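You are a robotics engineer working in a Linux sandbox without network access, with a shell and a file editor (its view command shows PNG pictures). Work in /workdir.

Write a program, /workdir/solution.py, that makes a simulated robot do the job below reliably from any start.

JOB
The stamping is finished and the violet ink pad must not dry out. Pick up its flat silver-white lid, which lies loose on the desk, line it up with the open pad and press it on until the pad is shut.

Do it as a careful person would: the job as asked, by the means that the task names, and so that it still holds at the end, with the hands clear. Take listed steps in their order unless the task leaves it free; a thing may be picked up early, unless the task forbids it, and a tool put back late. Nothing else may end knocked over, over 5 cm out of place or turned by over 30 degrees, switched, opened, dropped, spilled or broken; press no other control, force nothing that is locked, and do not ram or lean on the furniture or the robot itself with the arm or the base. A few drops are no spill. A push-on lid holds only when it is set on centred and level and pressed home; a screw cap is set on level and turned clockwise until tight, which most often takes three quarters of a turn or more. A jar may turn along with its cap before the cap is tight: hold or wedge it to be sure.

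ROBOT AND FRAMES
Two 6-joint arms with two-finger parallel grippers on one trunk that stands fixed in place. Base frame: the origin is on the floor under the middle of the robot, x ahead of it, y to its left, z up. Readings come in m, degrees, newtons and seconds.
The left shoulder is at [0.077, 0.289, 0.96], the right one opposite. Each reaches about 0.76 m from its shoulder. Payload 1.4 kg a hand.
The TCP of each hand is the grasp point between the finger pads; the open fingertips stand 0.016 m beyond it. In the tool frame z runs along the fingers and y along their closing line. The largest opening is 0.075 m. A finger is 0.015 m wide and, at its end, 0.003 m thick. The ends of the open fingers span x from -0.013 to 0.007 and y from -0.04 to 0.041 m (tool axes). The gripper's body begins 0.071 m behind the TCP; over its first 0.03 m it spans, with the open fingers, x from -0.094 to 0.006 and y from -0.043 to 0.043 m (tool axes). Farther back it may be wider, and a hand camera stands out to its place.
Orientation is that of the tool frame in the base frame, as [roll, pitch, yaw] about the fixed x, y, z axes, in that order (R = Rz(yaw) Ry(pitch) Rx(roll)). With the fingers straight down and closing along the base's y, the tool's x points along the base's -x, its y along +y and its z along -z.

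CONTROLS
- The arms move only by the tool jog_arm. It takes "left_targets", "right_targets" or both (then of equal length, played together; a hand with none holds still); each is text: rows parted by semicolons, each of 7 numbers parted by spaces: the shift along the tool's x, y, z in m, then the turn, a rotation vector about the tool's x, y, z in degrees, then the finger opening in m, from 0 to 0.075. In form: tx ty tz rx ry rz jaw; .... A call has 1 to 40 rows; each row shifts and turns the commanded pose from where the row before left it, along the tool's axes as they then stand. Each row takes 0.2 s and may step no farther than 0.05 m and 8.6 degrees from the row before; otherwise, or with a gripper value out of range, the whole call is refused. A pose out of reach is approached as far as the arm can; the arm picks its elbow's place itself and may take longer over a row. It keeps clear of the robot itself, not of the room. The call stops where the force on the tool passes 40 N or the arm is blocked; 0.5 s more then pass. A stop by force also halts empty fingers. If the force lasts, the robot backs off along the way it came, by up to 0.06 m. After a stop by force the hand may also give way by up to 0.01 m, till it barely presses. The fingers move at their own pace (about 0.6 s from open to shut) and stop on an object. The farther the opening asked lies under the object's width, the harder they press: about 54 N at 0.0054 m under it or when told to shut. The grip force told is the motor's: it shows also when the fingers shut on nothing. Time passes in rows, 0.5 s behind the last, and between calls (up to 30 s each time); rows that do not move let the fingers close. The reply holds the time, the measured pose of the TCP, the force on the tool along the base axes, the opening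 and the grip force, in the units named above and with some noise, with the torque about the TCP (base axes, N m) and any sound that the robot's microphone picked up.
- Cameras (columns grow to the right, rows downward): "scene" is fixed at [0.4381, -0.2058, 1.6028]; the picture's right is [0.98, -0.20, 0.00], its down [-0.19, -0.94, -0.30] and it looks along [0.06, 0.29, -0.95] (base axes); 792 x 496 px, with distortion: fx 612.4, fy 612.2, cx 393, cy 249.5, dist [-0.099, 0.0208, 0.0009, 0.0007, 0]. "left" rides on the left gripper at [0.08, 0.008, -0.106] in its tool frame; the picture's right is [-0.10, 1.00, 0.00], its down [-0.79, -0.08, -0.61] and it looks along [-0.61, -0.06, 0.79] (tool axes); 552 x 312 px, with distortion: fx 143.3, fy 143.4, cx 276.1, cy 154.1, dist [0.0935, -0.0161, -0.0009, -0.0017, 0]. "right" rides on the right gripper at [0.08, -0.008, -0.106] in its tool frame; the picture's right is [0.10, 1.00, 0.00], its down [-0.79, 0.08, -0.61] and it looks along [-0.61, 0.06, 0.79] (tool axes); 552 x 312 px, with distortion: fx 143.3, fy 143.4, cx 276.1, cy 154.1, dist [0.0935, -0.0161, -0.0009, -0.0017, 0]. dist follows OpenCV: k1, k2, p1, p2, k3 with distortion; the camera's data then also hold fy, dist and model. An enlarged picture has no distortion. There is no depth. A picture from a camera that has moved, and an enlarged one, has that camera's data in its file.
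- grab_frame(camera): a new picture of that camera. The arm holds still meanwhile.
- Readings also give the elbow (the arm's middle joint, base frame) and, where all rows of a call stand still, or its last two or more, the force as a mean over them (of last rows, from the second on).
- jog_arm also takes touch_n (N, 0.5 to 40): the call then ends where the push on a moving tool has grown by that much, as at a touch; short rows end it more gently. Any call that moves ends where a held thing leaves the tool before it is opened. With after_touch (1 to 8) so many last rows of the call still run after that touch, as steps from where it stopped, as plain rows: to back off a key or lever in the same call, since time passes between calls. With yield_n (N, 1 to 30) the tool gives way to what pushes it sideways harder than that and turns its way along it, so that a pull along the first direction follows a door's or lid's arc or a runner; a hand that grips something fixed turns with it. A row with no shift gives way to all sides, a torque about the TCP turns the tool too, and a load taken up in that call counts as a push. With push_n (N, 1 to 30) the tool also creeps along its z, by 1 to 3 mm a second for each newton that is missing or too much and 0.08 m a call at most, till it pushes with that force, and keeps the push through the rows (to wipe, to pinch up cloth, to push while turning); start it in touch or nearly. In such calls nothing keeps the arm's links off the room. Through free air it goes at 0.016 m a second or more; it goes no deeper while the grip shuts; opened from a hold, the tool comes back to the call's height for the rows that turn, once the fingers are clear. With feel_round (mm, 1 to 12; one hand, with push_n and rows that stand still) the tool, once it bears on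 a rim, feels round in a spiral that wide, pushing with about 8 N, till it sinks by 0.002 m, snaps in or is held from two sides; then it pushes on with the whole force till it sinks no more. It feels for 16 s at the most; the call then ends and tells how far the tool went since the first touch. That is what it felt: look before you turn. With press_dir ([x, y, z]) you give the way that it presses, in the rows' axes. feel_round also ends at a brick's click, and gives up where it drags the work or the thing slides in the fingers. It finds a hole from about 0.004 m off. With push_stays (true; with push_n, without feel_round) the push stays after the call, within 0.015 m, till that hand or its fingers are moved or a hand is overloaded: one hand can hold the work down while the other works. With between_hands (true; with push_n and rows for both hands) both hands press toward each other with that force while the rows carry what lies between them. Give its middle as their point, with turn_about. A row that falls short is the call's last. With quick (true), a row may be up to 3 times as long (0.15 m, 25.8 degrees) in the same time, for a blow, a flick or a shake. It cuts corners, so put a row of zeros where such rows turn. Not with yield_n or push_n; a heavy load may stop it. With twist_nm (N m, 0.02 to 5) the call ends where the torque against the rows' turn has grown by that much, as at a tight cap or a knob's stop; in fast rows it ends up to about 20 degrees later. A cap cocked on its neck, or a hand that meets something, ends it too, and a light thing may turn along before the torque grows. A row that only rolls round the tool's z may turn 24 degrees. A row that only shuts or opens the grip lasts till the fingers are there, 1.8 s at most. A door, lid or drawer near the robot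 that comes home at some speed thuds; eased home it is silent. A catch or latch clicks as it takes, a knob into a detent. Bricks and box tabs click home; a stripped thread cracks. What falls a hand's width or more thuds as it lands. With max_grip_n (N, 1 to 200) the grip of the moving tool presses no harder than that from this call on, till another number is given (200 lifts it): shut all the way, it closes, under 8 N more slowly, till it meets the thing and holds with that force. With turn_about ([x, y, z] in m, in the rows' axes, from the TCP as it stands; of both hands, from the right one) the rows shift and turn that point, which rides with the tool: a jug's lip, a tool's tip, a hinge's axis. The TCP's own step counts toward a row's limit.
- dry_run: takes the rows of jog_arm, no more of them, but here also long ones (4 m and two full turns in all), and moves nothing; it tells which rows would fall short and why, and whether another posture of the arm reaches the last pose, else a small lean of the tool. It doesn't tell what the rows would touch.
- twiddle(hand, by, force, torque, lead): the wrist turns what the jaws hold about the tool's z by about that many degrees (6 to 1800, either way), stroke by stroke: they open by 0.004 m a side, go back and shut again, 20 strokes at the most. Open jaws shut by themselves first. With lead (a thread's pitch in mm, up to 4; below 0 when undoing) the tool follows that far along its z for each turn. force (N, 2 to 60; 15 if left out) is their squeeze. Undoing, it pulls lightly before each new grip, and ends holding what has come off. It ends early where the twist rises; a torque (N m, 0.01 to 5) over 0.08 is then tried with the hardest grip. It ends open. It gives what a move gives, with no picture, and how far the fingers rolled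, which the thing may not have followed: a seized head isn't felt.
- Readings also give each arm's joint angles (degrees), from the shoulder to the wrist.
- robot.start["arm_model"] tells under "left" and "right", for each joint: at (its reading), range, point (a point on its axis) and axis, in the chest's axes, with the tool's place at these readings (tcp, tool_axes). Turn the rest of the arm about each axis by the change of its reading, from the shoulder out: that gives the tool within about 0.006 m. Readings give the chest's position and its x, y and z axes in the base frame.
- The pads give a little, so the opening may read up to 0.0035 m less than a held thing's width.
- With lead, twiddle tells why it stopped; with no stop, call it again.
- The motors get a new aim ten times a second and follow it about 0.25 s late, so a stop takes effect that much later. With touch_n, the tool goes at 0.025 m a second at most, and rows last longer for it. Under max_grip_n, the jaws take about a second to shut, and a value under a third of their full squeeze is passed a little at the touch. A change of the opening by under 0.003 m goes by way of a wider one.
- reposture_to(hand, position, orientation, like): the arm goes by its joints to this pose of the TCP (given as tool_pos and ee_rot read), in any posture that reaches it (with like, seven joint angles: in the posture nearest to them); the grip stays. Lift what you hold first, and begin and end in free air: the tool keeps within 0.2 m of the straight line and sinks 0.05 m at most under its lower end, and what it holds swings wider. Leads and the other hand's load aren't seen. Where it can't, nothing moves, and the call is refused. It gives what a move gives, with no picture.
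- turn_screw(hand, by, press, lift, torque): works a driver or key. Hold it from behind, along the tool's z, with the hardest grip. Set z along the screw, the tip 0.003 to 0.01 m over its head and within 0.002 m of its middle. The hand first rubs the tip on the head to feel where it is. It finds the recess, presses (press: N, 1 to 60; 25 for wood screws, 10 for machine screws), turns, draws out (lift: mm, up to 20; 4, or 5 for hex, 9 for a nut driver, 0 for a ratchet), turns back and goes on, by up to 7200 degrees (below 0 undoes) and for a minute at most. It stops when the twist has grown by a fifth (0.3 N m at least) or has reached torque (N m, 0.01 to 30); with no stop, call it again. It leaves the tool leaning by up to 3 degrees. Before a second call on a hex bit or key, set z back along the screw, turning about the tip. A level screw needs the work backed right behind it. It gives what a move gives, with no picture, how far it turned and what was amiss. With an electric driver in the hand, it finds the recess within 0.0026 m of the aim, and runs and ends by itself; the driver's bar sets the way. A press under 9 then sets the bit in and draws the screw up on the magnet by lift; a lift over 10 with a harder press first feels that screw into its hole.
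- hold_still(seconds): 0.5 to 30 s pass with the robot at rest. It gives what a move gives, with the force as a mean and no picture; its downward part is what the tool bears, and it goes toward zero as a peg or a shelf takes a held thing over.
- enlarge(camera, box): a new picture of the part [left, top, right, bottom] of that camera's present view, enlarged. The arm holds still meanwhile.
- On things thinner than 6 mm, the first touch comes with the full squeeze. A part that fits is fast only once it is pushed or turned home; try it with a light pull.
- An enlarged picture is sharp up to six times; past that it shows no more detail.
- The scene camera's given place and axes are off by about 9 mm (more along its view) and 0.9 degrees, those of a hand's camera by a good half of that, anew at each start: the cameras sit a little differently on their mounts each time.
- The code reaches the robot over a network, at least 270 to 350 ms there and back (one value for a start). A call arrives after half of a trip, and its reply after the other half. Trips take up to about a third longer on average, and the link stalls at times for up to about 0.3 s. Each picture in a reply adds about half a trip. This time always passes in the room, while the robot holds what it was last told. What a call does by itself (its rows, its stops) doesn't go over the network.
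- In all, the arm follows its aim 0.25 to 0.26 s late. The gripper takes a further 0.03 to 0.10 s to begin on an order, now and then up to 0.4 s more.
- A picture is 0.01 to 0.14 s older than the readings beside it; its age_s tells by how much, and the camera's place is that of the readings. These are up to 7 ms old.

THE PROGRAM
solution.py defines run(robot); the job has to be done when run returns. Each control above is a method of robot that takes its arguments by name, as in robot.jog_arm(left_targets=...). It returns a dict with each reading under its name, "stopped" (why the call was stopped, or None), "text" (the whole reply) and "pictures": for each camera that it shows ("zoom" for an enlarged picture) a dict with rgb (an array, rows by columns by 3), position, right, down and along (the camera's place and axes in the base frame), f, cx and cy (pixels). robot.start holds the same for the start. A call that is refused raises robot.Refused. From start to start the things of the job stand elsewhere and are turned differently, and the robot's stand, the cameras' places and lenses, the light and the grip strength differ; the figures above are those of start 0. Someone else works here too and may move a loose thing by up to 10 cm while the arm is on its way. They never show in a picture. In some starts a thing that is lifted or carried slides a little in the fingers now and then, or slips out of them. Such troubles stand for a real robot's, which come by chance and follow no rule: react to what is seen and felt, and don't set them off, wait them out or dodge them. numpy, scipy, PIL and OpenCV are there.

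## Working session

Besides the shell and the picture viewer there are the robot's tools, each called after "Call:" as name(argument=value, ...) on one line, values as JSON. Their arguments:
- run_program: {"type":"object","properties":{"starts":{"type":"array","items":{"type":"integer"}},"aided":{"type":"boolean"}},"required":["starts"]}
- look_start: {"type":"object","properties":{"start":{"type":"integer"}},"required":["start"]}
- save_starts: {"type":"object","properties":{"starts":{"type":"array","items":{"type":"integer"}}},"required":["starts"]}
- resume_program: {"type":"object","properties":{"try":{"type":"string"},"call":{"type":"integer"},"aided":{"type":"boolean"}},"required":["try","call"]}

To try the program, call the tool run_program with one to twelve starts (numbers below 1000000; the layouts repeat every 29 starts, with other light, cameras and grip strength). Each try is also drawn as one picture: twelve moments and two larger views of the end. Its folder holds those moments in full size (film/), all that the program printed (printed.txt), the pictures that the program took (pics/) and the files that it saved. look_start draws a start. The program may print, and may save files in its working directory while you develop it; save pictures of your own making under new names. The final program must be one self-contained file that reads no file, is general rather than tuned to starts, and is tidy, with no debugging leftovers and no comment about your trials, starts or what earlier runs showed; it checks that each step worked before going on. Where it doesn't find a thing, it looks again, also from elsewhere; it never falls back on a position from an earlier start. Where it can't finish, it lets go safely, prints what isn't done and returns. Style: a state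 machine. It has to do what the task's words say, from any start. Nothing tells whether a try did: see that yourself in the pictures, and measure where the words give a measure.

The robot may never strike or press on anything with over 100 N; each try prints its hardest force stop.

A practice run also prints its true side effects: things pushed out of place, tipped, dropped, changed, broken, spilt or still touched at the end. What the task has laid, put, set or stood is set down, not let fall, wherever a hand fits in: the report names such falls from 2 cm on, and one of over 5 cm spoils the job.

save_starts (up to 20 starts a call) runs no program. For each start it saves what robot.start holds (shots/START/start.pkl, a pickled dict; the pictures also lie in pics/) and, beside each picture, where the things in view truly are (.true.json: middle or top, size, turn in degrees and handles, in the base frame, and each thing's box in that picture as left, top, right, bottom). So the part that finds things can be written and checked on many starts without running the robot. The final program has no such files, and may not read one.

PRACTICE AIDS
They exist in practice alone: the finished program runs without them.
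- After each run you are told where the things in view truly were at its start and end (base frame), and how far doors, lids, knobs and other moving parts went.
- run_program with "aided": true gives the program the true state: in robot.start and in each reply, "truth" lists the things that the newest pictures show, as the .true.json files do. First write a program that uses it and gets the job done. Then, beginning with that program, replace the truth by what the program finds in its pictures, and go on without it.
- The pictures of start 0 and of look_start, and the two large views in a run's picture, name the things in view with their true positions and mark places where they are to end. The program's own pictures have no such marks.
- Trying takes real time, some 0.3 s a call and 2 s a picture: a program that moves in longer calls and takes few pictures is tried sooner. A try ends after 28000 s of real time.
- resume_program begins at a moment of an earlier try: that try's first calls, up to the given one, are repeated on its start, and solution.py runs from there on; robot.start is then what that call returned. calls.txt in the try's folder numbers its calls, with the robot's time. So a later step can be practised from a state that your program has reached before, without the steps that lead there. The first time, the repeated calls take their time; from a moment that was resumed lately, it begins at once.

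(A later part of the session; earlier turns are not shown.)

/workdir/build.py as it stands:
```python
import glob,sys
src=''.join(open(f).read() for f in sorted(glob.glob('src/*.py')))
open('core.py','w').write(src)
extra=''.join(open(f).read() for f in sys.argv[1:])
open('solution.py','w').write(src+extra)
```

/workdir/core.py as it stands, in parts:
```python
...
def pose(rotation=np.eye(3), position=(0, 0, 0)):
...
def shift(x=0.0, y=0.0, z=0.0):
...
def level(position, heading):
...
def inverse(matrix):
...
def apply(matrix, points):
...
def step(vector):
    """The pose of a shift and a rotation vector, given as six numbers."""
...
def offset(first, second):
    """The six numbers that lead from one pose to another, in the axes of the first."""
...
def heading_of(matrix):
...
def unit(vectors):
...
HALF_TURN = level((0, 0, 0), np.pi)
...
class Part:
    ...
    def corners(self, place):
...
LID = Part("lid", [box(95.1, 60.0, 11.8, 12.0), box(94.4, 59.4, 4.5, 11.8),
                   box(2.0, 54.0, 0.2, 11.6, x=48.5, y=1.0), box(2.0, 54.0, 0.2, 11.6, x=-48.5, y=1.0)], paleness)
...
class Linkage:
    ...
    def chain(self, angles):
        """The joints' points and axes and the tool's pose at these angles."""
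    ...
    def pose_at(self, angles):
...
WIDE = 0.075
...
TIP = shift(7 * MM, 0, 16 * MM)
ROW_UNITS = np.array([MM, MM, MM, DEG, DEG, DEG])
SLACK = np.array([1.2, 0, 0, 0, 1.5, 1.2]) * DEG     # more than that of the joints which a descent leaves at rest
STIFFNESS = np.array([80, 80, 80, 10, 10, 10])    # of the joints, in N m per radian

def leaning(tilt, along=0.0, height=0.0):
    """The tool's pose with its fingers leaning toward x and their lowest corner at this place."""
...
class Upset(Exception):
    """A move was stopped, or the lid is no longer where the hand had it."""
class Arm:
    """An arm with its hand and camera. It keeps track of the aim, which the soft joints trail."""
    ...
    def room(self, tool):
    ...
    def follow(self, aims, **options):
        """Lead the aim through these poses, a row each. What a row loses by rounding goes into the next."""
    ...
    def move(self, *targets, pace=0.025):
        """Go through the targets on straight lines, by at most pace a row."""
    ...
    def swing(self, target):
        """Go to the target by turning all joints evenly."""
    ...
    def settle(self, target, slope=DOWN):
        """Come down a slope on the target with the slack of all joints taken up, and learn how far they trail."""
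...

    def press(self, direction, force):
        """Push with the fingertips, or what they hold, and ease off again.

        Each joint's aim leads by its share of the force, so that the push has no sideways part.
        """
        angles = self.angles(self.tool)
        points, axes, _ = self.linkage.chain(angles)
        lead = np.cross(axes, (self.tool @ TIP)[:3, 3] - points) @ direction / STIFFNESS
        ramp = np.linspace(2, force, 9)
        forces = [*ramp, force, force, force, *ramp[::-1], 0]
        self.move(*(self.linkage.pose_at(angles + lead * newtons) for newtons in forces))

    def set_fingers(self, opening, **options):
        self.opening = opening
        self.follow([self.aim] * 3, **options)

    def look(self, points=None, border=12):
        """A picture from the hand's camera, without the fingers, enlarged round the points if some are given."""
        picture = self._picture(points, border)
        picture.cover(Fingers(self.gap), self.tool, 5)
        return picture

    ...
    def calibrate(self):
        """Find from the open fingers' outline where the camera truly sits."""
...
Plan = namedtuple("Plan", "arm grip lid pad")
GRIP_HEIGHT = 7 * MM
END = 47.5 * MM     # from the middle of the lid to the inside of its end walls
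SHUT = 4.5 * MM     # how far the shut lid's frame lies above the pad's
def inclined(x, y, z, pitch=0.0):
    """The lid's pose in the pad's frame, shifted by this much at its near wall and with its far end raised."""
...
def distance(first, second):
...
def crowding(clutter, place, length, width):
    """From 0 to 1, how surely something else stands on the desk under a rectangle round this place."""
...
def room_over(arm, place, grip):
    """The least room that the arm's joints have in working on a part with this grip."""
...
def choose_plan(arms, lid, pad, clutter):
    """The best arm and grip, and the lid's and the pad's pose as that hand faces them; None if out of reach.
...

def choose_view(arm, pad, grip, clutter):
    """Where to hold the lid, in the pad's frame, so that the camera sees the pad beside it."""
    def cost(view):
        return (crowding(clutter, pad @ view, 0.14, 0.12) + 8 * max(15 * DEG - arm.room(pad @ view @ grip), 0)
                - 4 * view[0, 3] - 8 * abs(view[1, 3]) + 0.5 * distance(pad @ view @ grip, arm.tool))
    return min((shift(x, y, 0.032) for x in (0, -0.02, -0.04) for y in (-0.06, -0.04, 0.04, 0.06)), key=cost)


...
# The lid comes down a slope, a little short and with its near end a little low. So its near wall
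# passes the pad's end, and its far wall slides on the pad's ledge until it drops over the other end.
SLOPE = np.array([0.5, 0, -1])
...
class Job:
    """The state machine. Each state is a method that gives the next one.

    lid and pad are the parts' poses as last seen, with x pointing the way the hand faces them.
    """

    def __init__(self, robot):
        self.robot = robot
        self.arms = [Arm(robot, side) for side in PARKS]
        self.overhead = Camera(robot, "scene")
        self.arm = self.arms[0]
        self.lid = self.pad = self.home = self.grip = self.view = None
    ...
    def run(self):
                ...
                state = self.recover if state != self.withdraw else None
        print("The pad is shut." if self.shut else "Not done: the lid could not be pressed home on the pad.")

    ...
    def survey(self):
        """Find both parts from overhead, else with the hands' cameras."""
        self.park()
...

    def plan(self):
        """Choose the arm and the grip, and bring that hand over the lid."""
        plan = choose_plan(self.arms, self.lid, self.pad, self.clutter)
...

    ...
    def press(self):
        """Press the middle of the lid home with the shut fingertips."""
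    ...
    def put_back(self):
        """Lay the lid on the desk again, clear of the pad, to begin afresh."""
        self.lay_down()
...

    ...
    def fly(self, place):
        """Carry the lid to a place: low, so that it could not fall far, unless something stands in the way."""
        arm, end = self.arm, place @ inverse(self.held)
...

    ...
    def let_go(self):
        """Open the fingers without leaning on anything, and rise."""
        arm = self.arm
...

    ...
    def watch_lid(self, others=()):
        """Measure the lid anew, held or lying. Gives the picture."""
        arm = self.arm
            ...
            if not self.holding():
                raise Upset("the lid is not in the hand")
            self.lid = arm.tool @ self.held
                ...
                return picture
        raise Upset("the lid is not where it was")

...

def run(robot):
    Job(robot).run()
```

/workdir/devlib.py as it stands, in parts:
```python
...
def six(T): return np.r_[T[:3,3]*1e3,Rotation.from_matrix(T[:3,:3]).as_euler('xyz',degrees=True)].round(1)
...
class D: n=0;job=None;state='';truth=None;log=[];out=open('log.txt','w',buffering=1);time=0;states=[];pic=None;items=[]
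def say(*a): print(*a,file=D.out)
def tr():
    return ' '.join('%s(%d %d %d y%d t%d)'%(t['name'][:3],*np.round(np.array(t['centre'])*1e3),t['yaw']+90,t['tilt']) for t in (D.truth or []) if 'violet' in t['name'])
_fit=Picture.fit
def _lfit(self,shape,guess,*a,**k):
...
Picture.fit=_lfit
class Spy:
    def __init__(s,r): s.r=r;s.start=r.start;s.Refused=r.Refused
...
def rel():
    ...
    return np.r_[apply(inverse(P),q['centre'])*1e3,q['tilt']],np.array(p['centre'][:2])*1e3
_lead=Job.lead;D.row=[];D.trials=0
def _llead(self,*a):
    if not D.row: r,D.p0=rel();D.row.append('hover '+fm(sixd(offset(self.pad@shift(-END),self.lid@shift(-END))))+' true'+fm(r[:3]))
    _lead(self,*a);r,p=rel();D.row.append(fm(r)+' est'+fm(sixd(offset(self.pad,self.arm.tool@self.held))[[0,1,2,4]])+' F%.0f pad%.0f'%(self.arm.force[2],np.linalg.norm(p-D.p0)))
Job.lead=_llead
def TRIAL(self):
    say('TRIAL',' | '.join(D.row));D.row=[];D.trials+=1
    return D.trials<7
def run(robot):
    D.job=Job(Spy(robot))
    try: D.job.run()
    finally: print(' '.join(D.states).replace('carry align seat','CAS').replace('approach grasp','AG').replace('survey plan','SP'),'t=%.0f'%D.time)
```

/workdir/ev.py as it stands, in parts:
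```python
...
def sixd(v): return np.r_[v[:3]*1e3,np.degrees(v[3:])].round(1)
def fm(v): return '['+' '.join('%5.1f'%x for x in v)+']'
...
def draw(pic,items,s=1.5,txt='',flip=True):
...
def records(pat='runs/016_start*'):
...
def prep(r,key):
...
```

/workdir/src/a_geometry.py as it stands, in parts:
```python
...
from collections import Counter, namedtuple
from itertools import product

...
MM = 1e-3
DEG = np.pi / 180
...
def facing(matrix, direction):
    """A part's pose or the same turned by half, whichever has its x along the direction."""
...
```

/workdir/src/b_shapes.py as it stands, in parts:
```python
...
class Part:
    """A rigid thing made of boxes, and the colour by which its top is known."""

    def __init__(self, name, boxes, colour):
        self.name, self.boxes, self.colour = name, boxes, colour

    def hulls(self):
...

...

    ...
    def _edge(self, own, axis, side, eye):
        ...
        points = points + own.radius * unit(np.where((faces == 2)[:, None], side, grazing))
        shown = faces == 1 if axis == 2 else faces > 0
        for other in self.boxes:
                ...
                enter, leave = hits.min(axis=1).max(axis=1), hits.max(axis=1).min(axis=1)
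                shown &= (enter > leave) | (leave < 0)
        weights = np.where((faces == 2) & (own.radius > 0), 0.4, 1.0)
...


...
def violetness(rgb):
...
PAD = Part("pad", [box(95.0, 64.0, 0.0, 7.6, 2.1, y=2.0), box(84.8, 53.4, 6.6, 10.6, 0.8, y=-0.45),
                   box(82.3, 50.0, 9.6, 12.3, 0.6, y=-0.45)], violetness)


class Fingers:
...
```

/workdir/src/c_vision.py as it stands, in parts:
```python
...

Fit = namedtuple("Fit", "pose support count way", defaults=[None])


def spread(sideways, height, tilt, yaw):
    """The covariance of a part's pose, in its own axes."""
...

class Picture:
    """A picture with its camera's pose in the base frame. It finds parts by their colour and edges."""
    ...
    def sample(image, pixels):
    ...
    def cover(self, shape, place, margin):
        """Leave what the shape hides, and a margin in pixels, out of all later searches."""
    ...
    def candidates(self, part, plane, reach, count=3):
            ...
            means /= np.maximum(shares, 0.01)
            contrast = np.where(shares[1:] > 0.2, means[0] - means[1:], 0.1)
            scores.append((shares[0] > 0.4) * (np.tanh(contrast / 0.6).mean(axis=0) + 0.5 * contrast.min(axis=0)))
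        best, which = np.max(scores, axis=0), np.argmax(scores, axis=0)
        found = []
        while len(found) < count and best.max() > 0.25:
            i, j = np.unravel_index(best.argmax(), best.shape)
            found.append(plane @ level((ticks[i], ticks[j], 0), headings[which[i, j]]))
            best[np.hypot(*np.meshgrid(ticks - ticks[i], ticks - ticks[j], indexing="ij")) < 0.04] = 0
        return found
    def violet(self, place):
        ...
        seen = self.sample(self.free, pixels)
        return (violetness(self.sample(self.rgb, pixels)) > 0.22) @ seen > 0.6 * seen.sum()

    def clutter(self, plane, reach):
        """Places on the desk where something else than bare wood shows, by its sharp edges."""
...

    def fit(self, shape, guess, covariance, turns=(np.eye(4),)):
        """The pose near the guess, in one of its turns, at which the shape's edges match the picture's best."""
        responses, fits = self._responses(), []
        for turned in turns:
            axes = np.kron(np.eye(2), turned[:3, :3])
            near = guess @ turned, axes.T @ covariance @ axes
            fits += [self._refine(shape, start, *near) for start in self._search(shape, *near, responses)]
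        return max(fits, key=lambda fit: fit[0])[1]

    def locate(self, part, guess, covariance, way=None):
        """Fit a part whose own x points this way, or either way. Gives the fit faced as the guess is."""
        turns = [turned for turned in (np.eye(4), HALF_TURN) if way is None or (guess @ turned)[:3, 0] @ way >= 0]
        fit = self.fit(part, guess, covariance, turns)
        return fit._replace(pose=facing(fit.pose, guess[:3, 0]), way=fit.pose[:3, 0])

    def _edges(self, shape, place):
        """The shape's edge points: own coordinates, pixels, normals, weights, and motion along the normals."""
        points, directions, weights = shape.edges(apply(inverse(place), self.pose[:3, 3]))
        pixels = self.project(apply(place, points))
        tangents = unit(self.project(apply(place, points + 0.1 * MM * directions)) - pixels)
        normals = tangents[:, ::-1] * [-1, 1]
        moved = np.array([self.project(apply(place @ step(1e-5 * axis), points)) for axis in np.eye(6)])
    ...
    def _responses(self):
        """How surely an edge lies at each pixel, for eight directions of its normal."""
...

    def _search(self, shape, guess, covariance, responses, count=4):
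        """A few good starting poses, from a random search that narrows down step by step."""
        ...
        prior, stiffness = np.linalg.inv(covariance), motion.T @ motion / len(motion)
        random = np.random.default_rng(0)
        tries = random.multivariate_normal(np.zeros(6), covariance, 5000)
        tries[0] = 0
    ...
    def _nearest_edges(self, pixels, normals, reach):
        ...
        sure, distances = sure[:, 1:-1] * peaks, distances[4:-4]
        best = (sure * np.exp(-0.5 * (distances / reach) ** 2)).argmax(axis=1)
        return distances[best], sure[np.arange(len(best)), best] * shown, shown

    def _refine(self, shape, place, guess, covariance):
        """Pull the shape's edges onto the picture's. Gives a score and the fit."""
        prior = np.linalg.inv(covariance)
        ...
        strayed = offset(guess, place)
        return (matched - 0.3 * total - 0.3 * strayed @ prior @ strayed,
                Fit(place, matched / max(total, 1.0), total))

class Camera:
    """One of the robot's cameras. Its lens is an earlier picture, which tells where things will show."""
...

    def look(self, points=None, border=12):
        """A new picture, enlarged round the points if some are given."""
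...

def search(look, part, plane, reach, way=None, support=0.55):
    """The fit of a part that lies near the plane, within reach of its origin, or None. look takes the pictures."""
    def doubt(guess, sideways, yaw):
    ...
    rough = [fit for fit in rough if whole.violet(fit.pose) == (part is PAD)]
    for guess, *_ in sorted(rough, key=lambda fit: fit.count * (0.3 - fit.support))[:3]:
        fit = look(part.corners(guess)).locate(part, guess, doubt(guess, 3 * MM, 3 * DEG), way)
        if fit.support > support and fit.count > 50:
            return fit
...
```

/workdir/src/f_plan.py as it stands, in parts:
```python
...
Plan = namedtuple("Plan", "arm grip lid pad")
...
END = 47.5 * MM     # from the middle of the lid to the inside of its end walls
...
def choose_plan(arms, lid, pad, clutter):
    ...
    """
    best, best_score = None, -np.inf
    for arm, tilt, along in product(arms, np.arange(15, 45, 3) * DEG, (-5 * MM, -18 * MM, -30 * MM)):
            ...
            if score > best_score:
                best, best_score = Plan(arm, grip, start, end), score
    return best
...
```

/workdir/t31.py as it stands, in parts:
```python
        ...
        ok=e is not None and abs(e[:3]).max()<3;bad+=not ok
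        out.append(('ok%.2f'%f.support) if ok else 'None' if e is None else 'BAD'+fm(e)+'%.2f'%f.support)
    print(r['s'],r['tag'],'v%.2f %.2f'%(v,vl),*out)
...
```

```bash
cd /workdir && python3 - <<'E'
s=open('src/b_shapes.py').read()
s=s.replace('''    """A rigid thing made of boxes, and the colour by which its top is known."""

    def __init__(self, name, boxes, colour):
        self.name, self.boxes, self.colour = name, boxes, colour
''','''    """A rigid thing made of boxes, and the colour by which its top is known. A flat one shows only its outline."""

    def __init__(self, name, boxes, colour, flat=False):
        self.name, self.boxes, self.colour, self.flat = name, boxes, colour, flat
''')
s=s.replace("shown = faces == 1 if axis == 2 else faces > 0","shown = faces == 1 if axis == 2 or self.flat else faces > 0")
s=s.replace("shown &= (enter > leave) | (leave < 0)","shown &= (enter > leave) | (leave < 0) & (not self.flat)")
s=s.replace('''y=-0.45)], violetness)
''','''y=-0.45)], violetness)
PAD_OUTLINE = Part("outline", PAD.boxes, violetness, flat=True)
''')
open('src/b_shapes.py','w').write(s)
s=open('src/c_vision.py').read()
old=s[s.index('    def fit(self'):s.index('    def locate(')]
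new='''    def fit(self, shape, guess, covariance, turns=(np.eye(4),)):
        """The pose near the guess, in one of its turns, at which the shape's edges match the picture's best.

        The pad's many parallel edges are easily mixed up, so its violet outline is fitted first.
        """
        stages = [(self._violet_only(), PAD_OUTLINE), (self, PAD)] if shape is PAD else [(self, shape)]
        rough, outline = stages[0]
        responses, best, best_score = rough._responses(), None, -np.inf
        for turned in turns:
            axes = np.kron(np.eye(2), turned[:3, :3])
            near = guess @ turned, axes.T @ covariance @ axes
            for place in rough._search(outline, *near, responses):
                total = 0
                for picture, edges in stages:
                    score, fit = picture._refine(edges, place, *near)
                    total, place = total + score, fit.pose
                if total > best_score:
                    best, best_score = fit, total
        return best

'''
s=s.replace(old,new)
s=s.replace('''    def _edges(self, shape, place):''','''    def _violet_only(self):
        tinted = copy(self)
        tinted.rgb = cv2.merge(3 * [200 * np.clip(violetness(self.rgb), -0.05, 0.35) + 20])
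        return tinted

    def _edges(self, shape, place):''')
s=s.replace("> 0.22) @ seen","> 0.35) @ seen")
open('src/c_vision.py','w').write(s)
s=open('src/a_geometry.py').read()
s=s.replace("from itertools import product","from copy import copy\nfrom itertools import product")
open('src/a_geometry.py','w').write(s)
E
python3 build.py; python3 t31.py 0; cat > t32.py <<'E'
from ev import *
for r in records():
    if r['tag']==38 and r['s'] in ('4','27','13'):
        for key in ('full','both'):
            p,lid,pad,way=prep(r,key);q=p._violet_only()
            a=draw(q,[(PAD_OUTLINE,facing(pad,way))],txt=r['s']);cv2.imwrite('mine/v_%s_%s.jpg'%(r['s'],key),a)
E
python3 t32.py; python3 tile.py mine/a3.png 3 600 mine/v_*_full.jpg mine/v_*_both.jpg
```

```text
13 50 v0.86 0.15 ok0.74 ok0.76 BAD[-49.0  -0.9   0.4  -1.6  -0.7  -0.5]0.55
13 38 v0.78 0.14 ok0.67 ok0.73 ok0.64
15 50 v0.82 0.09 ok0.74 ok0.70 BAD[ -1.9   0.9   5.2   0.1  -2.5  -0.8]0.64
15 38 v0.78 0.09 ok0.70 ok0.69 None
21 50 v0.70 0.11 ok0.82 ok0.83 ok0.83
21 38 v0.86 0.12 ok0.84 ok0.84 ok0.82
21 50 v0.68 0.13 ok0.84 ok0.84 ok0.84
21 38 v0.86 0.12 ok0.81 ok0.77 None
27 50 v0.65 0.11 ok0.63 ok0.72 ok0.71
27 38 v0.72 0.11 ok0.67 None BAD[ -2.3   0.2   4.6   1.4  -2.2   1.4]0.62
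39 50 v0.86 0.18 ok0.76 ok0.79 ok0.77
39 38 v0.88 0.18 ok0.72 ok0.74 None
4 50 v0.83 0.14 ok0.76 ok0.73 ok0.65/workdir/core.py:63: RuntimeWarning: invalid value encountered in divide
  return vectors / np.linalg.norm(vectors, axis=-1, keepdims=True)
numpy/linalg/_linalg.py:2431: RuntimeWarning: invalid value encountered in det
  r = _umath_linalg.det(a, signature=signature)
Traceback (most recent call last):
  File "/workdir/t31.py", line 12, in <module>
    f=search(lambda p=None: full if p is None else zoom,PAD,g,0.18,way);n+=1
  File "/workdir/core.py", line 397, in search
    rough = [whole.locate(part, guess, doubt(guess, 8 * MM, 4 * DEG), way)
             ~~~~~~~~~~~~^^^^^^^^^^^^^^^^^^^^^^^^^^^^^^^^^^^^^^^^^^^^^^^^^
  File "/workdir/core.py", line 284, in locate
    fit = self.fit(part, guess, covariance, turns)
  File "/workdir/core.py", line 275, in fit
    score, fit = picture._refine(edges, place, *near)
                 ~~~~~~~~~~~~~~~^^^^^^^^^^^^^^^^^^^^^
  File "/workdir/core.py", line 367, in _refine
    strayed = offset(guess, place)
  File "/workdir/core.py", line 55, in offset
    return np.r_[between[:3, 3], Rotation.from_matrix(between[:3, :3]).as_rotvec()]
                                 ~~~~~~~~~~~~~~~~~~~~^^^^^^^^^^^^^^^^^
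  File "scipy/spatial/transform/_rotation.pyx", line 1159, in scipy.spatial.transform._rotation.Rotation.from_matrix
numpy.linalg.LinAlgError: SVD did not converge
```

View /workdir/mine/a3.png

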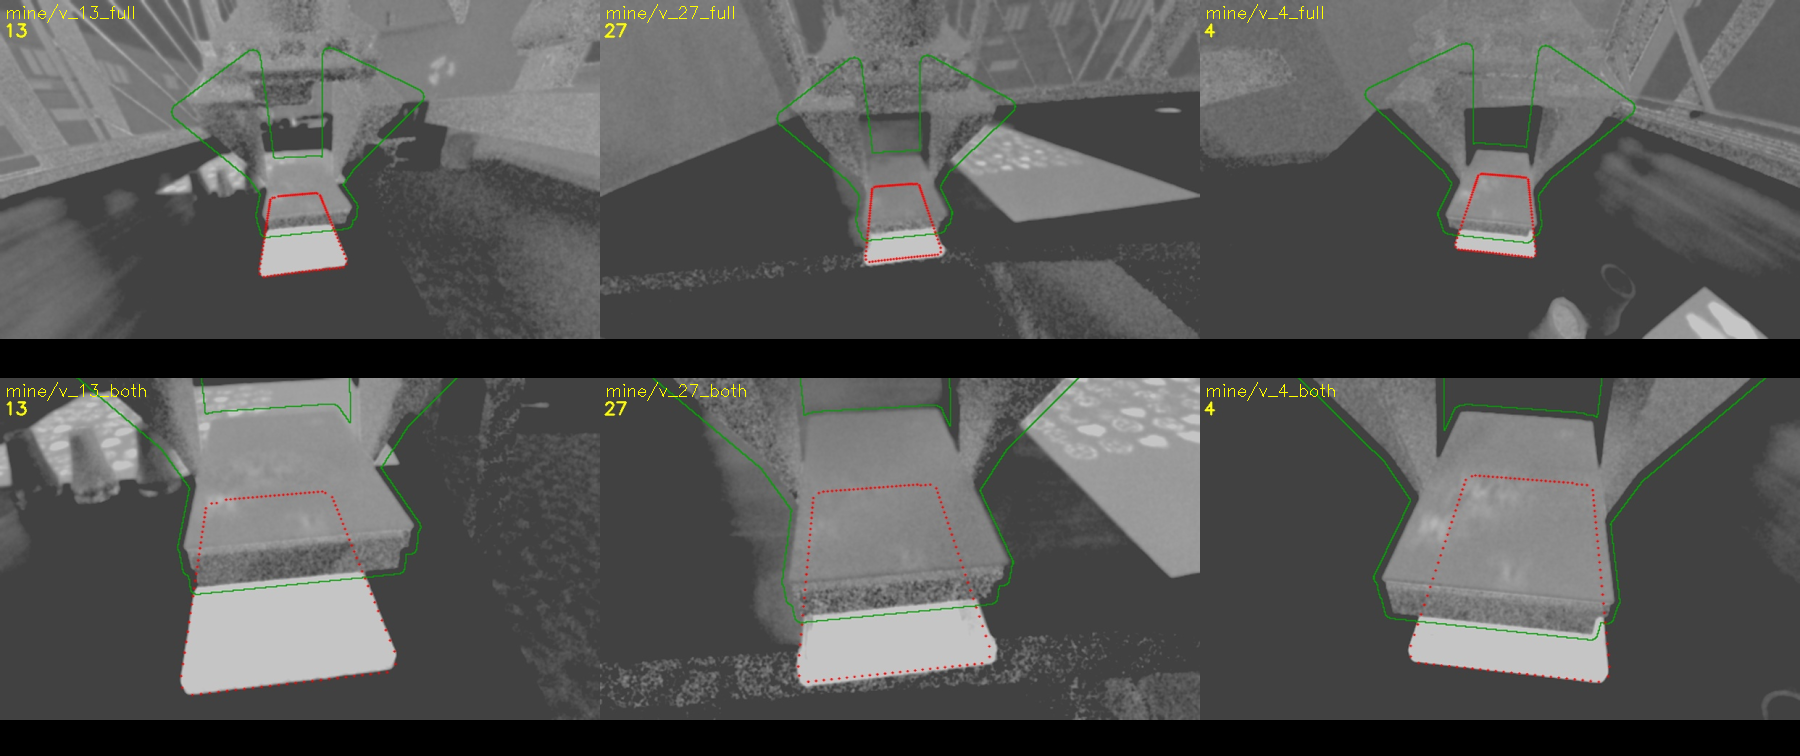

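```bash
cd /workdir && python3 - <<'E'
s=open('src/a_geometry.py').read()
s=s.replace("return vectors / np.linalg.norm(vectors, axis=-1, keepdims=True)","return vectors / (np.linalg.norm(vectors, axis=-1, keepdims=True) + 1e-12)")
open('src/a_geometry.py','w').write(s)
s=open('src/c_vision.py').read()
s=s.replace('''                total = 0
                for picture, edges in stages:
                    score, fit = picture._refine(edges, place, *near)
                    total, place = total + score, fit.pose
                if total > best_score:
                    best, best_score = fit, total
        return best
''','''                fits = []
                for picture, edges in stages:
                    fits.append(picture._refine(edges, fits[-1].pose if fits else place, *near))
                _, support, count, score, _ = zip(*fits)
                found.append(Fit(fits[-1].pose, np.mean(support), count[0], sum(score)))
        return max(found, key=lambda fit: fit.score)
''').replace("responses, best, best_score = rough._responses(), None, -np.inf","responses, found = rough._responses(), []")
s=s.replace('Fit = namedtuple("Fit", "pose support count way", defaults=[None])','Fit = namedtuple("Fit", "pose support count score way", defaults=[None])')
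s=s.replace('''        return (matched - 0.3 * total - 0.3 * strayed @ prior @ strayed,
                Fit(place, matched / max(total, 1.0), total))''','''        return Fit(place, matched / max(total, 1.0), total, matched - 0.3 * total - 0.3 * strayed @ prior @ strayed)''')
s=s.replace(" Gives a score and the fit.","")
s=s.replace("contrast = np.where(shares[1:] > 0.2,","contrast = np.where(shares[1:] > 0.12,").replace("(shares[0] > 0.4)","(shares[0] > 0.15)")
s=s.replace("key=lambda fit: fit.count * (0.3 - fit.support))","key=lambda fit: -fit.score)").replace("fit.count > 50","fit.count > 25")
s=s.replace("doubt(guess, 8 * MM, 4 * DEG)","doubt(guess, 10 * MM, 4 * DEG)").replace("support=0.55","support=0.65")
open('src/c_vision.py','w').write(s)
E
python3 build.py; sed -i "s/('ok%.2f'%f.support)/('ok%.2f n%d'%(f.support,f.count))/" t31.py; (python3 t31.py 0 > o0.txt & python3 t31.py 1 > o1.txt; wait); paste o0.txt <(cut -d' ' -f5- o1.txt)
```

```text
13 50 v0.86 0.15 ok0.85 n48 ok0.86 n48 BAD[-49.0  -0.9   0.3  -1.5  -0.7  -0.5]0.65	ok0.84 n48 ok0.83 n48 ok0.83 n48
13 38 v0.78 0.14 ok0.76 n42 ok0.85 n42 ok0.80 n42	ok0.79 n42 ok0.83 n42 None
15 50 v0.82 0.09 ok0.85 n46 ok0.80 n46 ok0.85 n46	ok0.87 n46 ok0.84 n46 ok0.82 n46
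15 38 v0.78 0.09 ok0.83 n39 ok0.81 n40 None	ok0.84 n39 ok0.80 n40 ok0.78 n40
21 50 v0.70 0.11 ok0.86 n58 ok0.90 n58 ok0.90 n59	ok0.90 n59 ok0.84 n58 ok0.91 n59
21 38 v0.86 0.12 ok0.92 n48 ok0.91 n48 ok0.86 n47	ok0.91 n48 ok0.91 n48 ok0.88 n47
21 50 v0.68 0.13 ok0.91 n56 ok0.90 n56 ok0.91 n55	ok0.91 n56 ok0.91 n55 ok0.83 n57
21 38 v0.86 0.12 ok0.89 n50 ok0.82 n51 ok0.87 n51	ok0.90 n50 ok0.90 n50 ok0.89 n50
27 50 v0.65 0.11 ok0.73 n39 ok0.78 n39 ok0.78 n39	ok0.78 n39 ok0.73 n39 ok0.79 n39
27 38 v0.72 0.11 ok0.78 n34 BAD[ -3.0   0.6   3.7   0.5   0.4   1.0]0.76 BAD[ -2.2   0.3   4.3   1.3  -2.1   1.4]0.75	ok0.79 n34 ok0.78 n34 ok0.79 n34
39 50 v0.86 0.18 ok0.86 n44 ok0.88 n44 ok0.84 n44	ok0.75 n44 ok0.87 n44 None
39 38 v0.88 0.18 ok0.84 n40 ok0.86 n40 ok0.84 n40	ok0.79 n40 ok0.80 n40 ok0.86 n40
4 50 v0.83 0.14 ok0.87 n34 ok0.86 n34 ok0.82 n34	ok0.88 n34 ok0.89 n34 ok0.88 n34
4 38 v0.08 0.14 ok0.88 n32 None None	None None None
8 50 v0.68 0.15 ok0.82 n46 ok0.83 n46 ok0.83 n46	ok0.83 n46 ok0.83 n46 ok0.81 n46
8 38 v0.62 0.14 ok0.82 n40 ok0.81 n41 ok0.83 n40	ok0.73 n40 ok0.81 n41 ok0.82 n41
6 48 2.3697145928939185	
```

```bash
cd /workdir && python3 - <<'E'
s=open('src/c_vision.py').read()
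old=s[s.index('    def fit(self'):s.index('    def _violet_only(')]
new='''    def fit(self, shape, guess, covariance):
        """The pose near the guess at which the shape's edges match the picture's best."""
        return best(self._refine(shape, start, guess, covariance) for start in self._search(shape, guess, covariance))

    def locate(self, part, guess, covariance, way=None):
        """Fit a part whose own x points this way, or either way. Gives the fit faced as the guess is."""
        fits = []
        for turned in (np.eye(4), HALF_TURN):
            if way is None or (guess @ turned)[:3, 0] @ way >= 0:
                axes = np.kron(np.eye(2), turned[:3, :3])
                near = guess @ turned, axes.T @ covariance @ axes
                fits.append(self._fit_pad(*near) if part is PAD else self.fit(part, *near))
        fit = best(fits)
        return fit._replace(pose=facing(fit.pose, guess[:3, 0]), way=fit.pose[:3, 0])

    def _fit_pad(self, guess, covariance):
        """The pad's parallel edges are easily mixed up. So fit its violet outline first, then try some distances."""
        tinted = copy(self)
        tinted.rgb = cv2.merge(3 * [200 * np.clip(violetness(self.rgb), -0.05, 0.35) + 20])
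        outline = tinted.fit(PAD_OUTLINE, guess, covariance)
        points, pixels, *_ = self._edges(PAD_OUTLINE, outline.pose)
        ray = unit(self.sample(self.free, pixels) @ (apply(outline.pose, points) - self.pose[:3, 3]))
        fit = best(self._refine(PAD, shift(*ray * d * MM) @ outline.pose, guess, covariance) for d in (-2, 0, 2, 4))
        return Fit(fit.pose, (outline.support + fit.support) / 2, outline.count, outline.score + fit.score)

'''
s=s.replace(old,new)
s=s[:s.index('    def _violet_only(')]+s[s.index('    def _edges(self'):]
s=s.replace("def _search(self, shape, guess, covariance, responses, count=4):","def _search(self, shape, guess, covariance, count=4):")
s=s.replace("        random = np.random.default_rng(0)\n","        responses, random = self._responses(), np.random.default_rng(0)\n")
s=s.replace('''def spread(''','''def best(fits):
    return max(fits, key=lambda fit: fit.score)


def spread(''')
s=s.replace("best, which = np.max(scores","peak, which = np.max(scores").replace("best.max() > 0.25","peak.max() > 0.25").replace("np.unravel_index(best.argmax(), best.shape)","np.unravel_index(peak.argmax(), peak.shape)").replace("            best[np.hypot","            peak[np.hypot")
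s=s.replace("        best = (sure * np.exp","        chosen = (sure * np.exp").replace("return distances[best], sure[np.arange(len(best)), best] * shown, shown","return distances[chosen], sure[np.arange(len(chosen)), chosen] * shown, shown")
s=s.replace("support=0.65","support=0.68")
open('src/c_vision.py','w').write(s)
s=open('src/f_plan.py').read()
s=s.replace("best, best_score = None, -np.inf","chosen, best_score = None, -np.inf").replace("best, best_score = Plan(","chosen, best_score = Plan(").replace("    return best\n","    return chosen\n")
open('src/f_plan.py','w').write(s)
E
python3 build.py; (python3 t31.py 0 > o0.txt & python3 t31.py 1 > o1.txt; wait); paste o0.txt <(cut -d' ' -f5- o1.txt) | grep "BAD\|None\|^[0-9]* 48"
cat > t33.py <<'E'
from ev import *
rng=np.random.default_rng(0);res={}
for r in records():
    p,lid,pad,way=prep(r,'near');tag=r['tag']
    if tag=='side': continue
    es=[]
    for k in range(3):
        g=pad@step(rng.normal(size=6)*np.array([1.5,1.5,1.5,.7,.7,1])*ROW_UNITS)
        f=p.locate(PAD,g,spread(3*MM,3*MM,1.5*DEG,2*DEG),way);es.append(sixd(offset(pad@shift(-END),f.pose@shift(-END))))
    res.setdefault(tag,[]).append((r['s'],np.mean(es,0),np.std(es,0),f.support,f.count))
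for tag,v in res.items():
    print(tag,'mean',fm(np.mean([x[1] for x in v],0)),'sd',fm(np.std([x[1] for x in v],0)),'rep',fm(np.mean([x[2] for x in v],0)),'s',np.round([x[3] for x in v],2).tolist(),'n',[int(x[4]) for x in v])
for x in res[28]: print(x[0],fm(x[1]))
E
python3 t33.py
```

```text
13 50 v0.86 0.15 ok0.85 n48 ok0.87 n48 None	ok0.84 n48 ok0.83 n48 ok0.83 n48
13 38 v0.78 0.14 ok0.76 n42 ok0.85 n42 ok0.80 n42	BAD[  1.6  -0.7  -3.1  -1.0   1.2  -0.1]0.80 ok0.82 n42 ok0.69 n42
15 38 v0.78 0.09 ok0.84 n39 ok0.82 n40 None	ok0.85 n39 ok0.80 n40 ok0.78 n40
27 38 v0.72 0.11 ok0.78 n34 ok0.77 n34 BAD[ -2.3   0.2   4.6   1.3  -2.1   1.4]0.75	ok0.79 n34 ok0.78 n34 ok0.79 n34
39 50 v0.86 0.18 ok0.87 n44 ok0.88 n44 ok0.84 n44	ok0.75 n44 ok0.86 n44 None
4 38 v0.08 0.14 ok0.88 n32 None None	None None None
5 48 2.432990009586016	
50 mean [ -0.0  -0.1   0.0  -0.4  -0.2  -0.0] sd [  0.5   0.9   0.9   0.3   0.4   0.5] rep [  0.1   0.0   0.2   0.2   0.3   0.1] s [0.83, 0.81, 0.87, 0.89, 0.75, 0.86, 0.82, 0.83] n [49, 48, 60, 56, 40, 45, 36, 47]
38 mean [  0.0  -0.1  -0.4  -0.2  -0.3   0.1] sd [  0.5   0.6   0.8   0.3   0.3   0.5] rep [  0.4   0.1   0.6   0.2   0.6   0.2] s [0.78, 0.78, 0.9, 0.88, 0.71, 0.86, 0.85, 0.81] n [42, 40, 48, 51, 36, 41, 33, 41]
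28 mean [ -0.1  -0.1   0.2  -0.1   0.0   0.2] sd [  0.4   0.6   0.5   0.4   0.5   0.5] rep [  0.3   0.1   0.4   0.4   0.5   0.3] s [0.8, 0.76, 0.89, 0.88, 0.74, 0.81, 0.87, 0.79] n [39, 36, 40, 42, 32, 34, 34, 34]
20 mean [ -0.1   0.1  -0.0  -0.4   0.2  -0.1] sd [  0.6   0.6   1.0   0.4   0.6   0.6] rep [  0.5   0.1   0.6   0.4   0.5   0.3] s [0.82, 0.79, 0.86, 0.85, 0.85, 0.78, 0.92, 0.83] n [35, 34, 34, 36, 28, 31, 32, 30]
14 mean [ -0.2   0.1   0.3  -0.1  -0.1   0.2] sd [  0.4   0.4   0.8   0.3   0.3   0.6] rep [  0.7   0.2   0.7   0.4   0.5   0.4] s [0.74, 0.84, 0.91, 0.89, 0.82, 0.92, 0.94, 0.82] n [35, 30, 33, 33, 28, 28, 28, 31]
13 [  0.3  -0.7   0.2  -0.1   0.0   0.6]
15 [ -0.7   0.0  -1.0   0.7   0.0  -0.5]
21 [  0.2   0.8   1.0   0.0   0.7   0.0]
21 [ -0.6  -0.3   0.5  -0.3  -0.5   0.3]
27 [ -0.1  -0.8  -0.2   0.2  -0.4   0.8]
39 [ -0.6   0.4   0.4  -0.6  -0.6   0.3]
4 [  0.4   0.4   0.0  -0.4   0.2  -0.8]
8 [  0.0  -0.8   0.2  -0.1   0.7   0.5]
```

```bash
cd /workdir && python3 - <<'E'
s=open('src/e_arm.py').read()
old=s[s.index('    def press(self'):s.index('    def look(self')]
new='''    def press(self, direction, force):
        """Push with what the fingers hold, and ease off again.

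        Each joint's aim leads by its share of the force, so that the push has no sideways part.
        """
        angles = self.angles(self.aim)
        points, axes, _ = self.linkage.chain(angles)
        lead = np.cross(axes, (self.tool @ TIP)[:3, 3] - points) @ direction / STIFFNESS
        ramp = np.linspace(0, force, 8)
        self.move(*(self.linkage.pose_at(angles + lead * newtons) for newtons in (*ramp[1:], force, *ramp[::-1])))

    def rise(self, height):
        """Go straight up by about this much."""
        self.move(shift(z=self.tool[2, 3] - self.aim[2, 3] + height + 2 * PLAY) @ self.aim, pace=0.008)

    def set_fingers(self, opening, **options):
        """Open or shut the fingers after a descent. The aim eases up meanwhile, or the hand would sink on."""
        self.opening = opening
        self.follow([shift(z=PLAY) @ self.aim] * 3, **options)

'''
s=s.replace(old,new)
s=s.replace("STIFFNESS = ","PLAY = 4 * MM       # about how far friction lets the hand stand above or below its aim\nSTIFFNESS = ")
open('src/e_arm.py','w').write(s)

s=open('src/f_plan.py').read()
old=s[s.index('def choose_view('):]
new='''def choose_views(arm, pad, grip, clutter):
    """Where to hold the lid, in the pad's frame, so that the camera sees the pad: under it, then beside it."""
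    def cost(view):
        return (crowding(clutter, pad @ view, 0.13, 0.11) + 8 * max(15 * DEG - arm.room(pad @ view @ grip), 0)
                - 4 * view[0, 3])

    groups = [[shift(x, 0, 0.042) for x in (0.012, 0)]]
    groups += [[shift(x, y, 0.046) for x in (0, -0.03, -0.06)] for y in (-0.08, 0.08)]
    above, *beside = (min(group, key=cost) for group in groups)
    return [view for view in (above, *sorted(beside, key=cost)) if arm.room(pad @ view @ grip) > 0]
'''
s=s.replace(old,new).replace("GRIP_HEIGHT = 7 * MM","GRIP_HEIGHT = 7.5 * MM      # lower fingertips would land on the pad's ledge")
open('src/f_plan.py','w').write(s)
E
cat > src/g_job.py <<'E'


# ---------------------------------------------------------------- the job

DESK = level((0.52, 0.0, 0.76), 0)      # where to search; the cameras measure the true height
PARKS = {"left": level((0.19, 0.26, 0.98), -10 * DEG), "right": level((0.19, -0.28, 0.98), 5 * DEG)}
LOOKOUTS = {"left": level((0.47, 0.08, 0.87), -20 * DEG), "right": level((0.47, -0.08, 0.89), 20 * DEG)}
# The lid comes down a slope, a little short and with its near end a little low. So its near wall
# passes the pad's end, and its far wall slides on the pad's ledge until it drops over the other end.
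SLOPE = np.array([0.5, 0, -1])
PITCH = 1.5 * DEG
LANDING = np.array([-1.8, 0, 5.4]) * MM     # where the near wall is when the far one meets the ledge
HOVER = inclined(*LANDING - SLOPE * 10 * MM, PITCH)
PRESS_FORCE = 15
MOST_VISITS = 12


class Job:
    """The state machine. Each state is a method that gives the next one.

    lid and pad are the parts' poses as last seen, with x pointing the way the hand faces them.
    """

    def __init__(self, robot):
        self.robot = robot
        self.arms = [Arm(robot, side) for side in PARKS]
        self.overhead = Camera(robot, "scene")
        self.arm = self.arms[0]
        self.lid = self.pad = self.home = self.grip = None
        self.pad_way = None             # where the pad's own x points: its tray is off its middle
        self.held = None                # the lid's pose in the tool frame, while the hand holds it
        self.clutter = np.zeros((0, 3))
        self.shut = False

    def run(self):
        state, visits = self.survey, Counter()
        while state:
            visits[state.__name__] += 1
            if visits[state.__name__] > MOST_VISITS:
                state = self.withdraw
            try:
                state = state()
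            except (Upset, self.robot.Refused):
                state = self.recover if state != self.withdraw else None
        print("The pad is shut." if self.shut else "Not done: the lid could not be pressed home on the pad.")

    # states

    def survey(self):
        """Find both parts from overhead, else with the hands' cameras."""
        self.park()
        lid = search(self.overhead.look, LID, DESK, 0.28)
        pad = search(past(self.overhead.look, lid and lid.pose), PAD, DESK, 0.28)
        picture = self.overhead.look()
        for arm in self.arms:
            if lid is None or pad is None:
                self.arm = arm
                arm.swing(LOOKOUTS[arm.side] @ leaning(15 * DEG))
                arm.calibrate()
                lid, pad = lid or search(arm.look, LID, DESK, 0.28), pad or search(arm.look, PAD, DESK, 0.28)
                self.park()
        if pad:
            self.pad, self.pad_way = pad.pose, pad.way
        if lid is None or self.pad is None:
            return self.survey
        self.lid, self.pad = (level((*place[:2, 3], DESK[2, 3]), heading_of(place)) for place in (lid.pose, self.pad))
        if self.home is None:
            picture.cover(LID, self.lid, 9)
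            picture.cover(PAD, self.pad, 9)
            self.home, self.clutter = self.lid, picture.clutter(DESK, 0.28)
        return self.plan

    def plan(self):
        """Choose the arm and the grip, and bring that hand over the lid."""
        plan = choose_plan(self.arms, self.lid, self.pad, self.clutter)
        if plan is None:
            return self.withdraw
        self.arm, self.grip, self.lid, self.pad = plan
        self.arm.swing(shift(z=0.11) @ self.lid @ self.grip)
        return self.approach

    def approach(self):
        """Find the lid with the hand's camera. What the overhead camera was off by goes for the pad too."""
        arm = self.arm
        arm.move(shift(z=0.065) @ self.lid @ self.grip)
        arm.calibrate()
        lid = search(arm.look, LID, self.lid, 0.1, support=0.58)
        if lid is None or not arm.calibrated or distance(lid.pose, self.lid) > 0.04:
            return self.recover
        self.pad = shift(*(lid.pose - self.lid)[:3, 3]) @ self.pad
        self.lid = facing(lid.pose, self.lid[:3, 0])
        return self.grasp

    def grasp(self):
        """Come down step by step with a finger on each long side of the lid, grip it and lift it."""
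        arm = self.arm
        arm.opening = 0.071
        for height in (0.05, 0.025, 0.002, 0, 0, 0, 0):
            arm.settle(self.lid @ shift(z=height) @ self.grip)
            self.watch_lid()
            miss = (inverse(self.lid) @ arm.tool @ TIP - self.grip @ TIP)[:3, 3]
            if (abs(miss) < np.array([4, 3, 1.0]) * MM).all():
                break
        arm.set_fingers(0.0, max_grip_n=40)
        self.held = inverse(arm.tool) @ self.lid
        self.watch_lid()
        arm.rise(0.03)
        self.watch_lid()
        return self.carry

    def carry(self):
        """Hold the lid over the pad and find the pad under it. If it isn't there, look from the sides."""
        if not self.well_held():
            return self.put_back
        for view in choose_views(self.arm, self.pad, inverse(self.held), self.clutter):
            self.fly(self.pad @ view)
            self.watch_lid()
            pad = search(past(self.arm.look, self.lid), PAD, self.pad, 0.18, self.pad_way)
            if pad:
                self.pad, self.pad_way = facing(pad.pose, self.pad[:3, 0]), pad.way
                if room_over(self.arm, self.pad, inverse(self.held)) < 0:
                    break
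                return self.align if distance(self.pad, self.lid) < 0.035 else self.carry
        return self.put_back

    def align(self):
        """Measure the pad from close by, then hover low over it until the lid is in line."""
        for doubt in (3, 2):
            pad = self.hover(shift(z=0.027), doubt)
            if pad is None:
                return self.carry
            self.pad = pad
        for _ in range(10):
            pad = self.hover(HOVER, 0.8)
            if pad is None or not self.well_held():
                return self.carry
            if (abs(offset(pad @ HOVER, self.lid)) < np.array([2.0, 0.7, 3.0, 0.7, 0.6, 0.7]) * ROW_UNITS).all():
                break
        self.pad = pad
        return self.seat

    def seat(self):
        """Slide the lid into its place and press until it snaps home."""
        arm = self.arm
        x, _, z = (inverse(self.pad @ shift(-END)) @ self.lid @ shift(-END))[:3, 3]
        back = inverse(self.pad @ inclined(x, 0, z, PITCH)) @ arm.aim
        arm.snapped = False
        arm.move(*(self.pad @ inclined(*place, PITCH) @ back for place in (LANDING, LANDING + SLOPE * 5 * MM)), pace=0.002)
        if offset(self.pad, arm.tool @ self.held)[2] < SHUT + 6 * MM:
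            arm.press(-self.pad[:3, 2], PRESS_FORCE)
        if arm.snapped:
            return self.release
        arm.rise(0.025)
        self.watch_lid()
        return self.carry

    def release(self):
        """Let go, and see that the lid stays down and level on the pad."""
        self.let_go()
        self.watch_lid()
        way = offset(self.pad, self.lid)
        self.shut = way[2] < SHUT + 4 * MM and np.hypot(*way[3:5]) < 4 * DEG
        return self.withdraw if self.shut else self.survey

    def put_back(self):
        """Lay the lid on the desk again, clear of the pad, to begin afresh."""
        self.lay_down()
        return self.survey

    def recover(self):
        """After something unforeseen: draw back, and begin afresh."""
        if not self.holding():
            self.held, self.arm.opening = None, WIDE
        self.arm.rise(0.02)
        return self.put_back if self.holding() else self.survey

    def withdraw(self):
        if self.holding():
            self.lay_down()
        self.park()

    # steps that the states share

    def holding(self):
        return self.held is not None and 0.054 < self.arm.gap < 0.064

    def well_held(self):
        """Whether the lid sits in the fingers as planned, near enough to set it on."""
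        miss = offset(self.grip @ TIP, inverse(self.held) @ TIP)
        x, _, z = (inverse(self.held) @ TIP)[:3, 3]
        return 5.3 * MM < z < 10 * MM and -38 * MM < x < 5 * MM and np.linalg.norm(miss[3:]) < 8 * DEG

    def park(self):
        for arm in self.arms:
            arm.opening = WIDE
            rise = DESK[2, 3] + 0.13 - arm.aim[2, 3]
            if rise > 0:
                arm.move(shift(z=rise) @ arm.aim)
            arm.swing(PARKS[arm.side] @ leaning(0))

    def fly(self, place):
        """Carry the lid to a place: low, so that it could not fall far, unless something stands in the way."""
        arm, end = self.arm, place @ inverse(self.held)
        way = [arm.aim @ step(offset(arm.aim, end) * share) for share in np.linspace(0, 1, 9)]
        if any(crowding(self.clutter, tool @ self.held, 0.11, 0.08) == 1 for tool in way[1:-1]):
            arm.move(*(shift(z=0.022) @ tool for tool in (way[0], end)), end, pace=0.015)
        else:
            arm.move(end, pace=0.015)

    def hover(self, place, doubt):
        """Hold the lid at a place in the pad's frame and measure both. Gives the pad's pose, if it is still there."""
        self.arm.settle(self.pad @ place @ inverse(self.held), self.pad[:3, :3] @ SLOPE)
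        picture = self.watch_lid(PAD.corners(self.pad))
        picture.cover(LID, self.lid, 2)
        fit = picture.locate(PAD, self.pad, spread(MM, MM, 0.4 * DEG, 0.6 * DEG) * doubt ** 2, self.pad_way)
        return fit.pose if fit.support > 0.6 or fit.count < 8 else None

    def lay_down(self):
        away = unit((self.home - self.pad)[:3, 3] * [1, 1, 0]) * max(0.125 - distance(self.home, self.pad), 0)
        place = facing(shift(*away) @ self.home, self.lid[:3, 0])
        place[2, 3] = self.pad[2, 3]
        self.fly(shift(z=0.035) @ place)
        self.arm.move(shift(z=-0.008) @ place @ inverse(self.held), pace=0.004)
        self.let_go()

    def let_go(self):
        """Open the fingers without leaning on anything, and rise."""
        arm = self.arm
        self.lid, self.held = arm.tool @ self.held, None
        arm.set_fingers(WIDE)
        arm.rise(0.04)

    def watch_lid(self, others=()):
        """Measure the lid anew, held or lying. Gives the picture."""
        arm = self.arm
        if self.held is not None:
            if not self.holding():
                raise Upset("the lid is not in the hand")
            self.lid = arm.tool @ self.held
        picture = arm.look([*LID.corners(self.lid), *others])
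        for doubt in (1, 3):
            fit = picture.locate(LID, self.lid, spread(3 * MM, 3 * MM, 2 * DEG, DEG) * doubt ** 2)
            if fit.support > 0.55:
                self.lid = fit.pose
                self.held = None if self.held is None else inverse(arm.tool) @ self.lid
                return picture
        raise Upset("the lid is not where it was")


def run(robot):
    Job(robot).run()
E
cat >> src/c_vision.py <<'E'


def past(look, lid):
    """A way to take pictures that leaves out what the lid hides, if its pose is given."""
    def covered(points=None):
        picture = look(points)
        if lid is not None:
            picture.cover(LID, lid, 3)
        return picture
    return covered
E
python3 - <<'E'
s=open('/workdir/devlib.py').read()
a=s.index('_fit=Picture.fit');b=s.index('class Spy')
s=s[:a]+'''_locate=Picture.locate
def _llocate(self,shape,guess,*a,**k):
    f=_locate(self,shape,guess,*a,**k)
    if self.distortion is not None: return f
    if D.pic is not self: D.n+=1;D.pic=self;D.items=[]
    D.items.append((shape,facing(f.pose,f.way),(0,255,255) if shape is PAD else (0,0,255)))
    cv2.imwrite('d%03d.jpg'%D.n,draw(self,D.items,txt='%d %s'%(D.n,D.state)),[1,80])
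    j=D.job;x=''
    if shape is LID and j.grip is not None: x='tip '+fm(six(inverse(f.pose)@j.arm.tool@TIP)[[0,1,2,4]])
    if shape is PAD and j.held is not None: x='WALL '+fm(sixd(offset(f.pose@shift(-END),j.lid@shift(-END))))+' T'+fm(rel()[0])
    say('  ',D.n,shape.name,fm(six(f.pose)),'s%.2f n%d'%(f.support,f.count),x,tr() if j.held is None else '')
    return f
Picture.locate=_llocate
_cal=Arm.calibrate
def _lcal(self):
    _cal(self);say('   CAL',self.calibrated,fm(six(self.camera.correction)))
Arm.calibrate=_lcal
'''+s[b:]
a=s.index('_lead=Job.lead');b=s.index('def run(robot)')
s=s[:a]+'''D.row=[]
def note(t):
    j=D.job;r,p=rel()
    D.row.append(t+fm(sixd(offset(j.pad,j.arm.tool@j.held))[[0,1,2,3,4,5] if t=='hov' else [0,1,2,4]])+' T'+fm(r)+' F%.0f p%.0f'%(j.arm.force[2],np.linalg.norm(p-D.p0)))
_press=Arm.press
def _lpress(self,*a):
    note('down');_press(self,*a);note('SNAP' if self.snapped else 'fail')
Arm.press=_lpress
_seat=Job.seat
def seat(self):
    D.p0=rel()[1];D.row=['tip%.1f'%six(inverse(self.held)@TIP)[2]];note('hov')
    try: return _seat(self)
    finally: say('TRIAL',' | '.join(D.row))
Job.seat=seat
'''+s[b:]
open('/workdir/devlib.py','w').write(s)
E
python3 build.py devlib.py; python3 -m pyflakes core.py 2>/dev/null | head
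```

```text
(no output)
```

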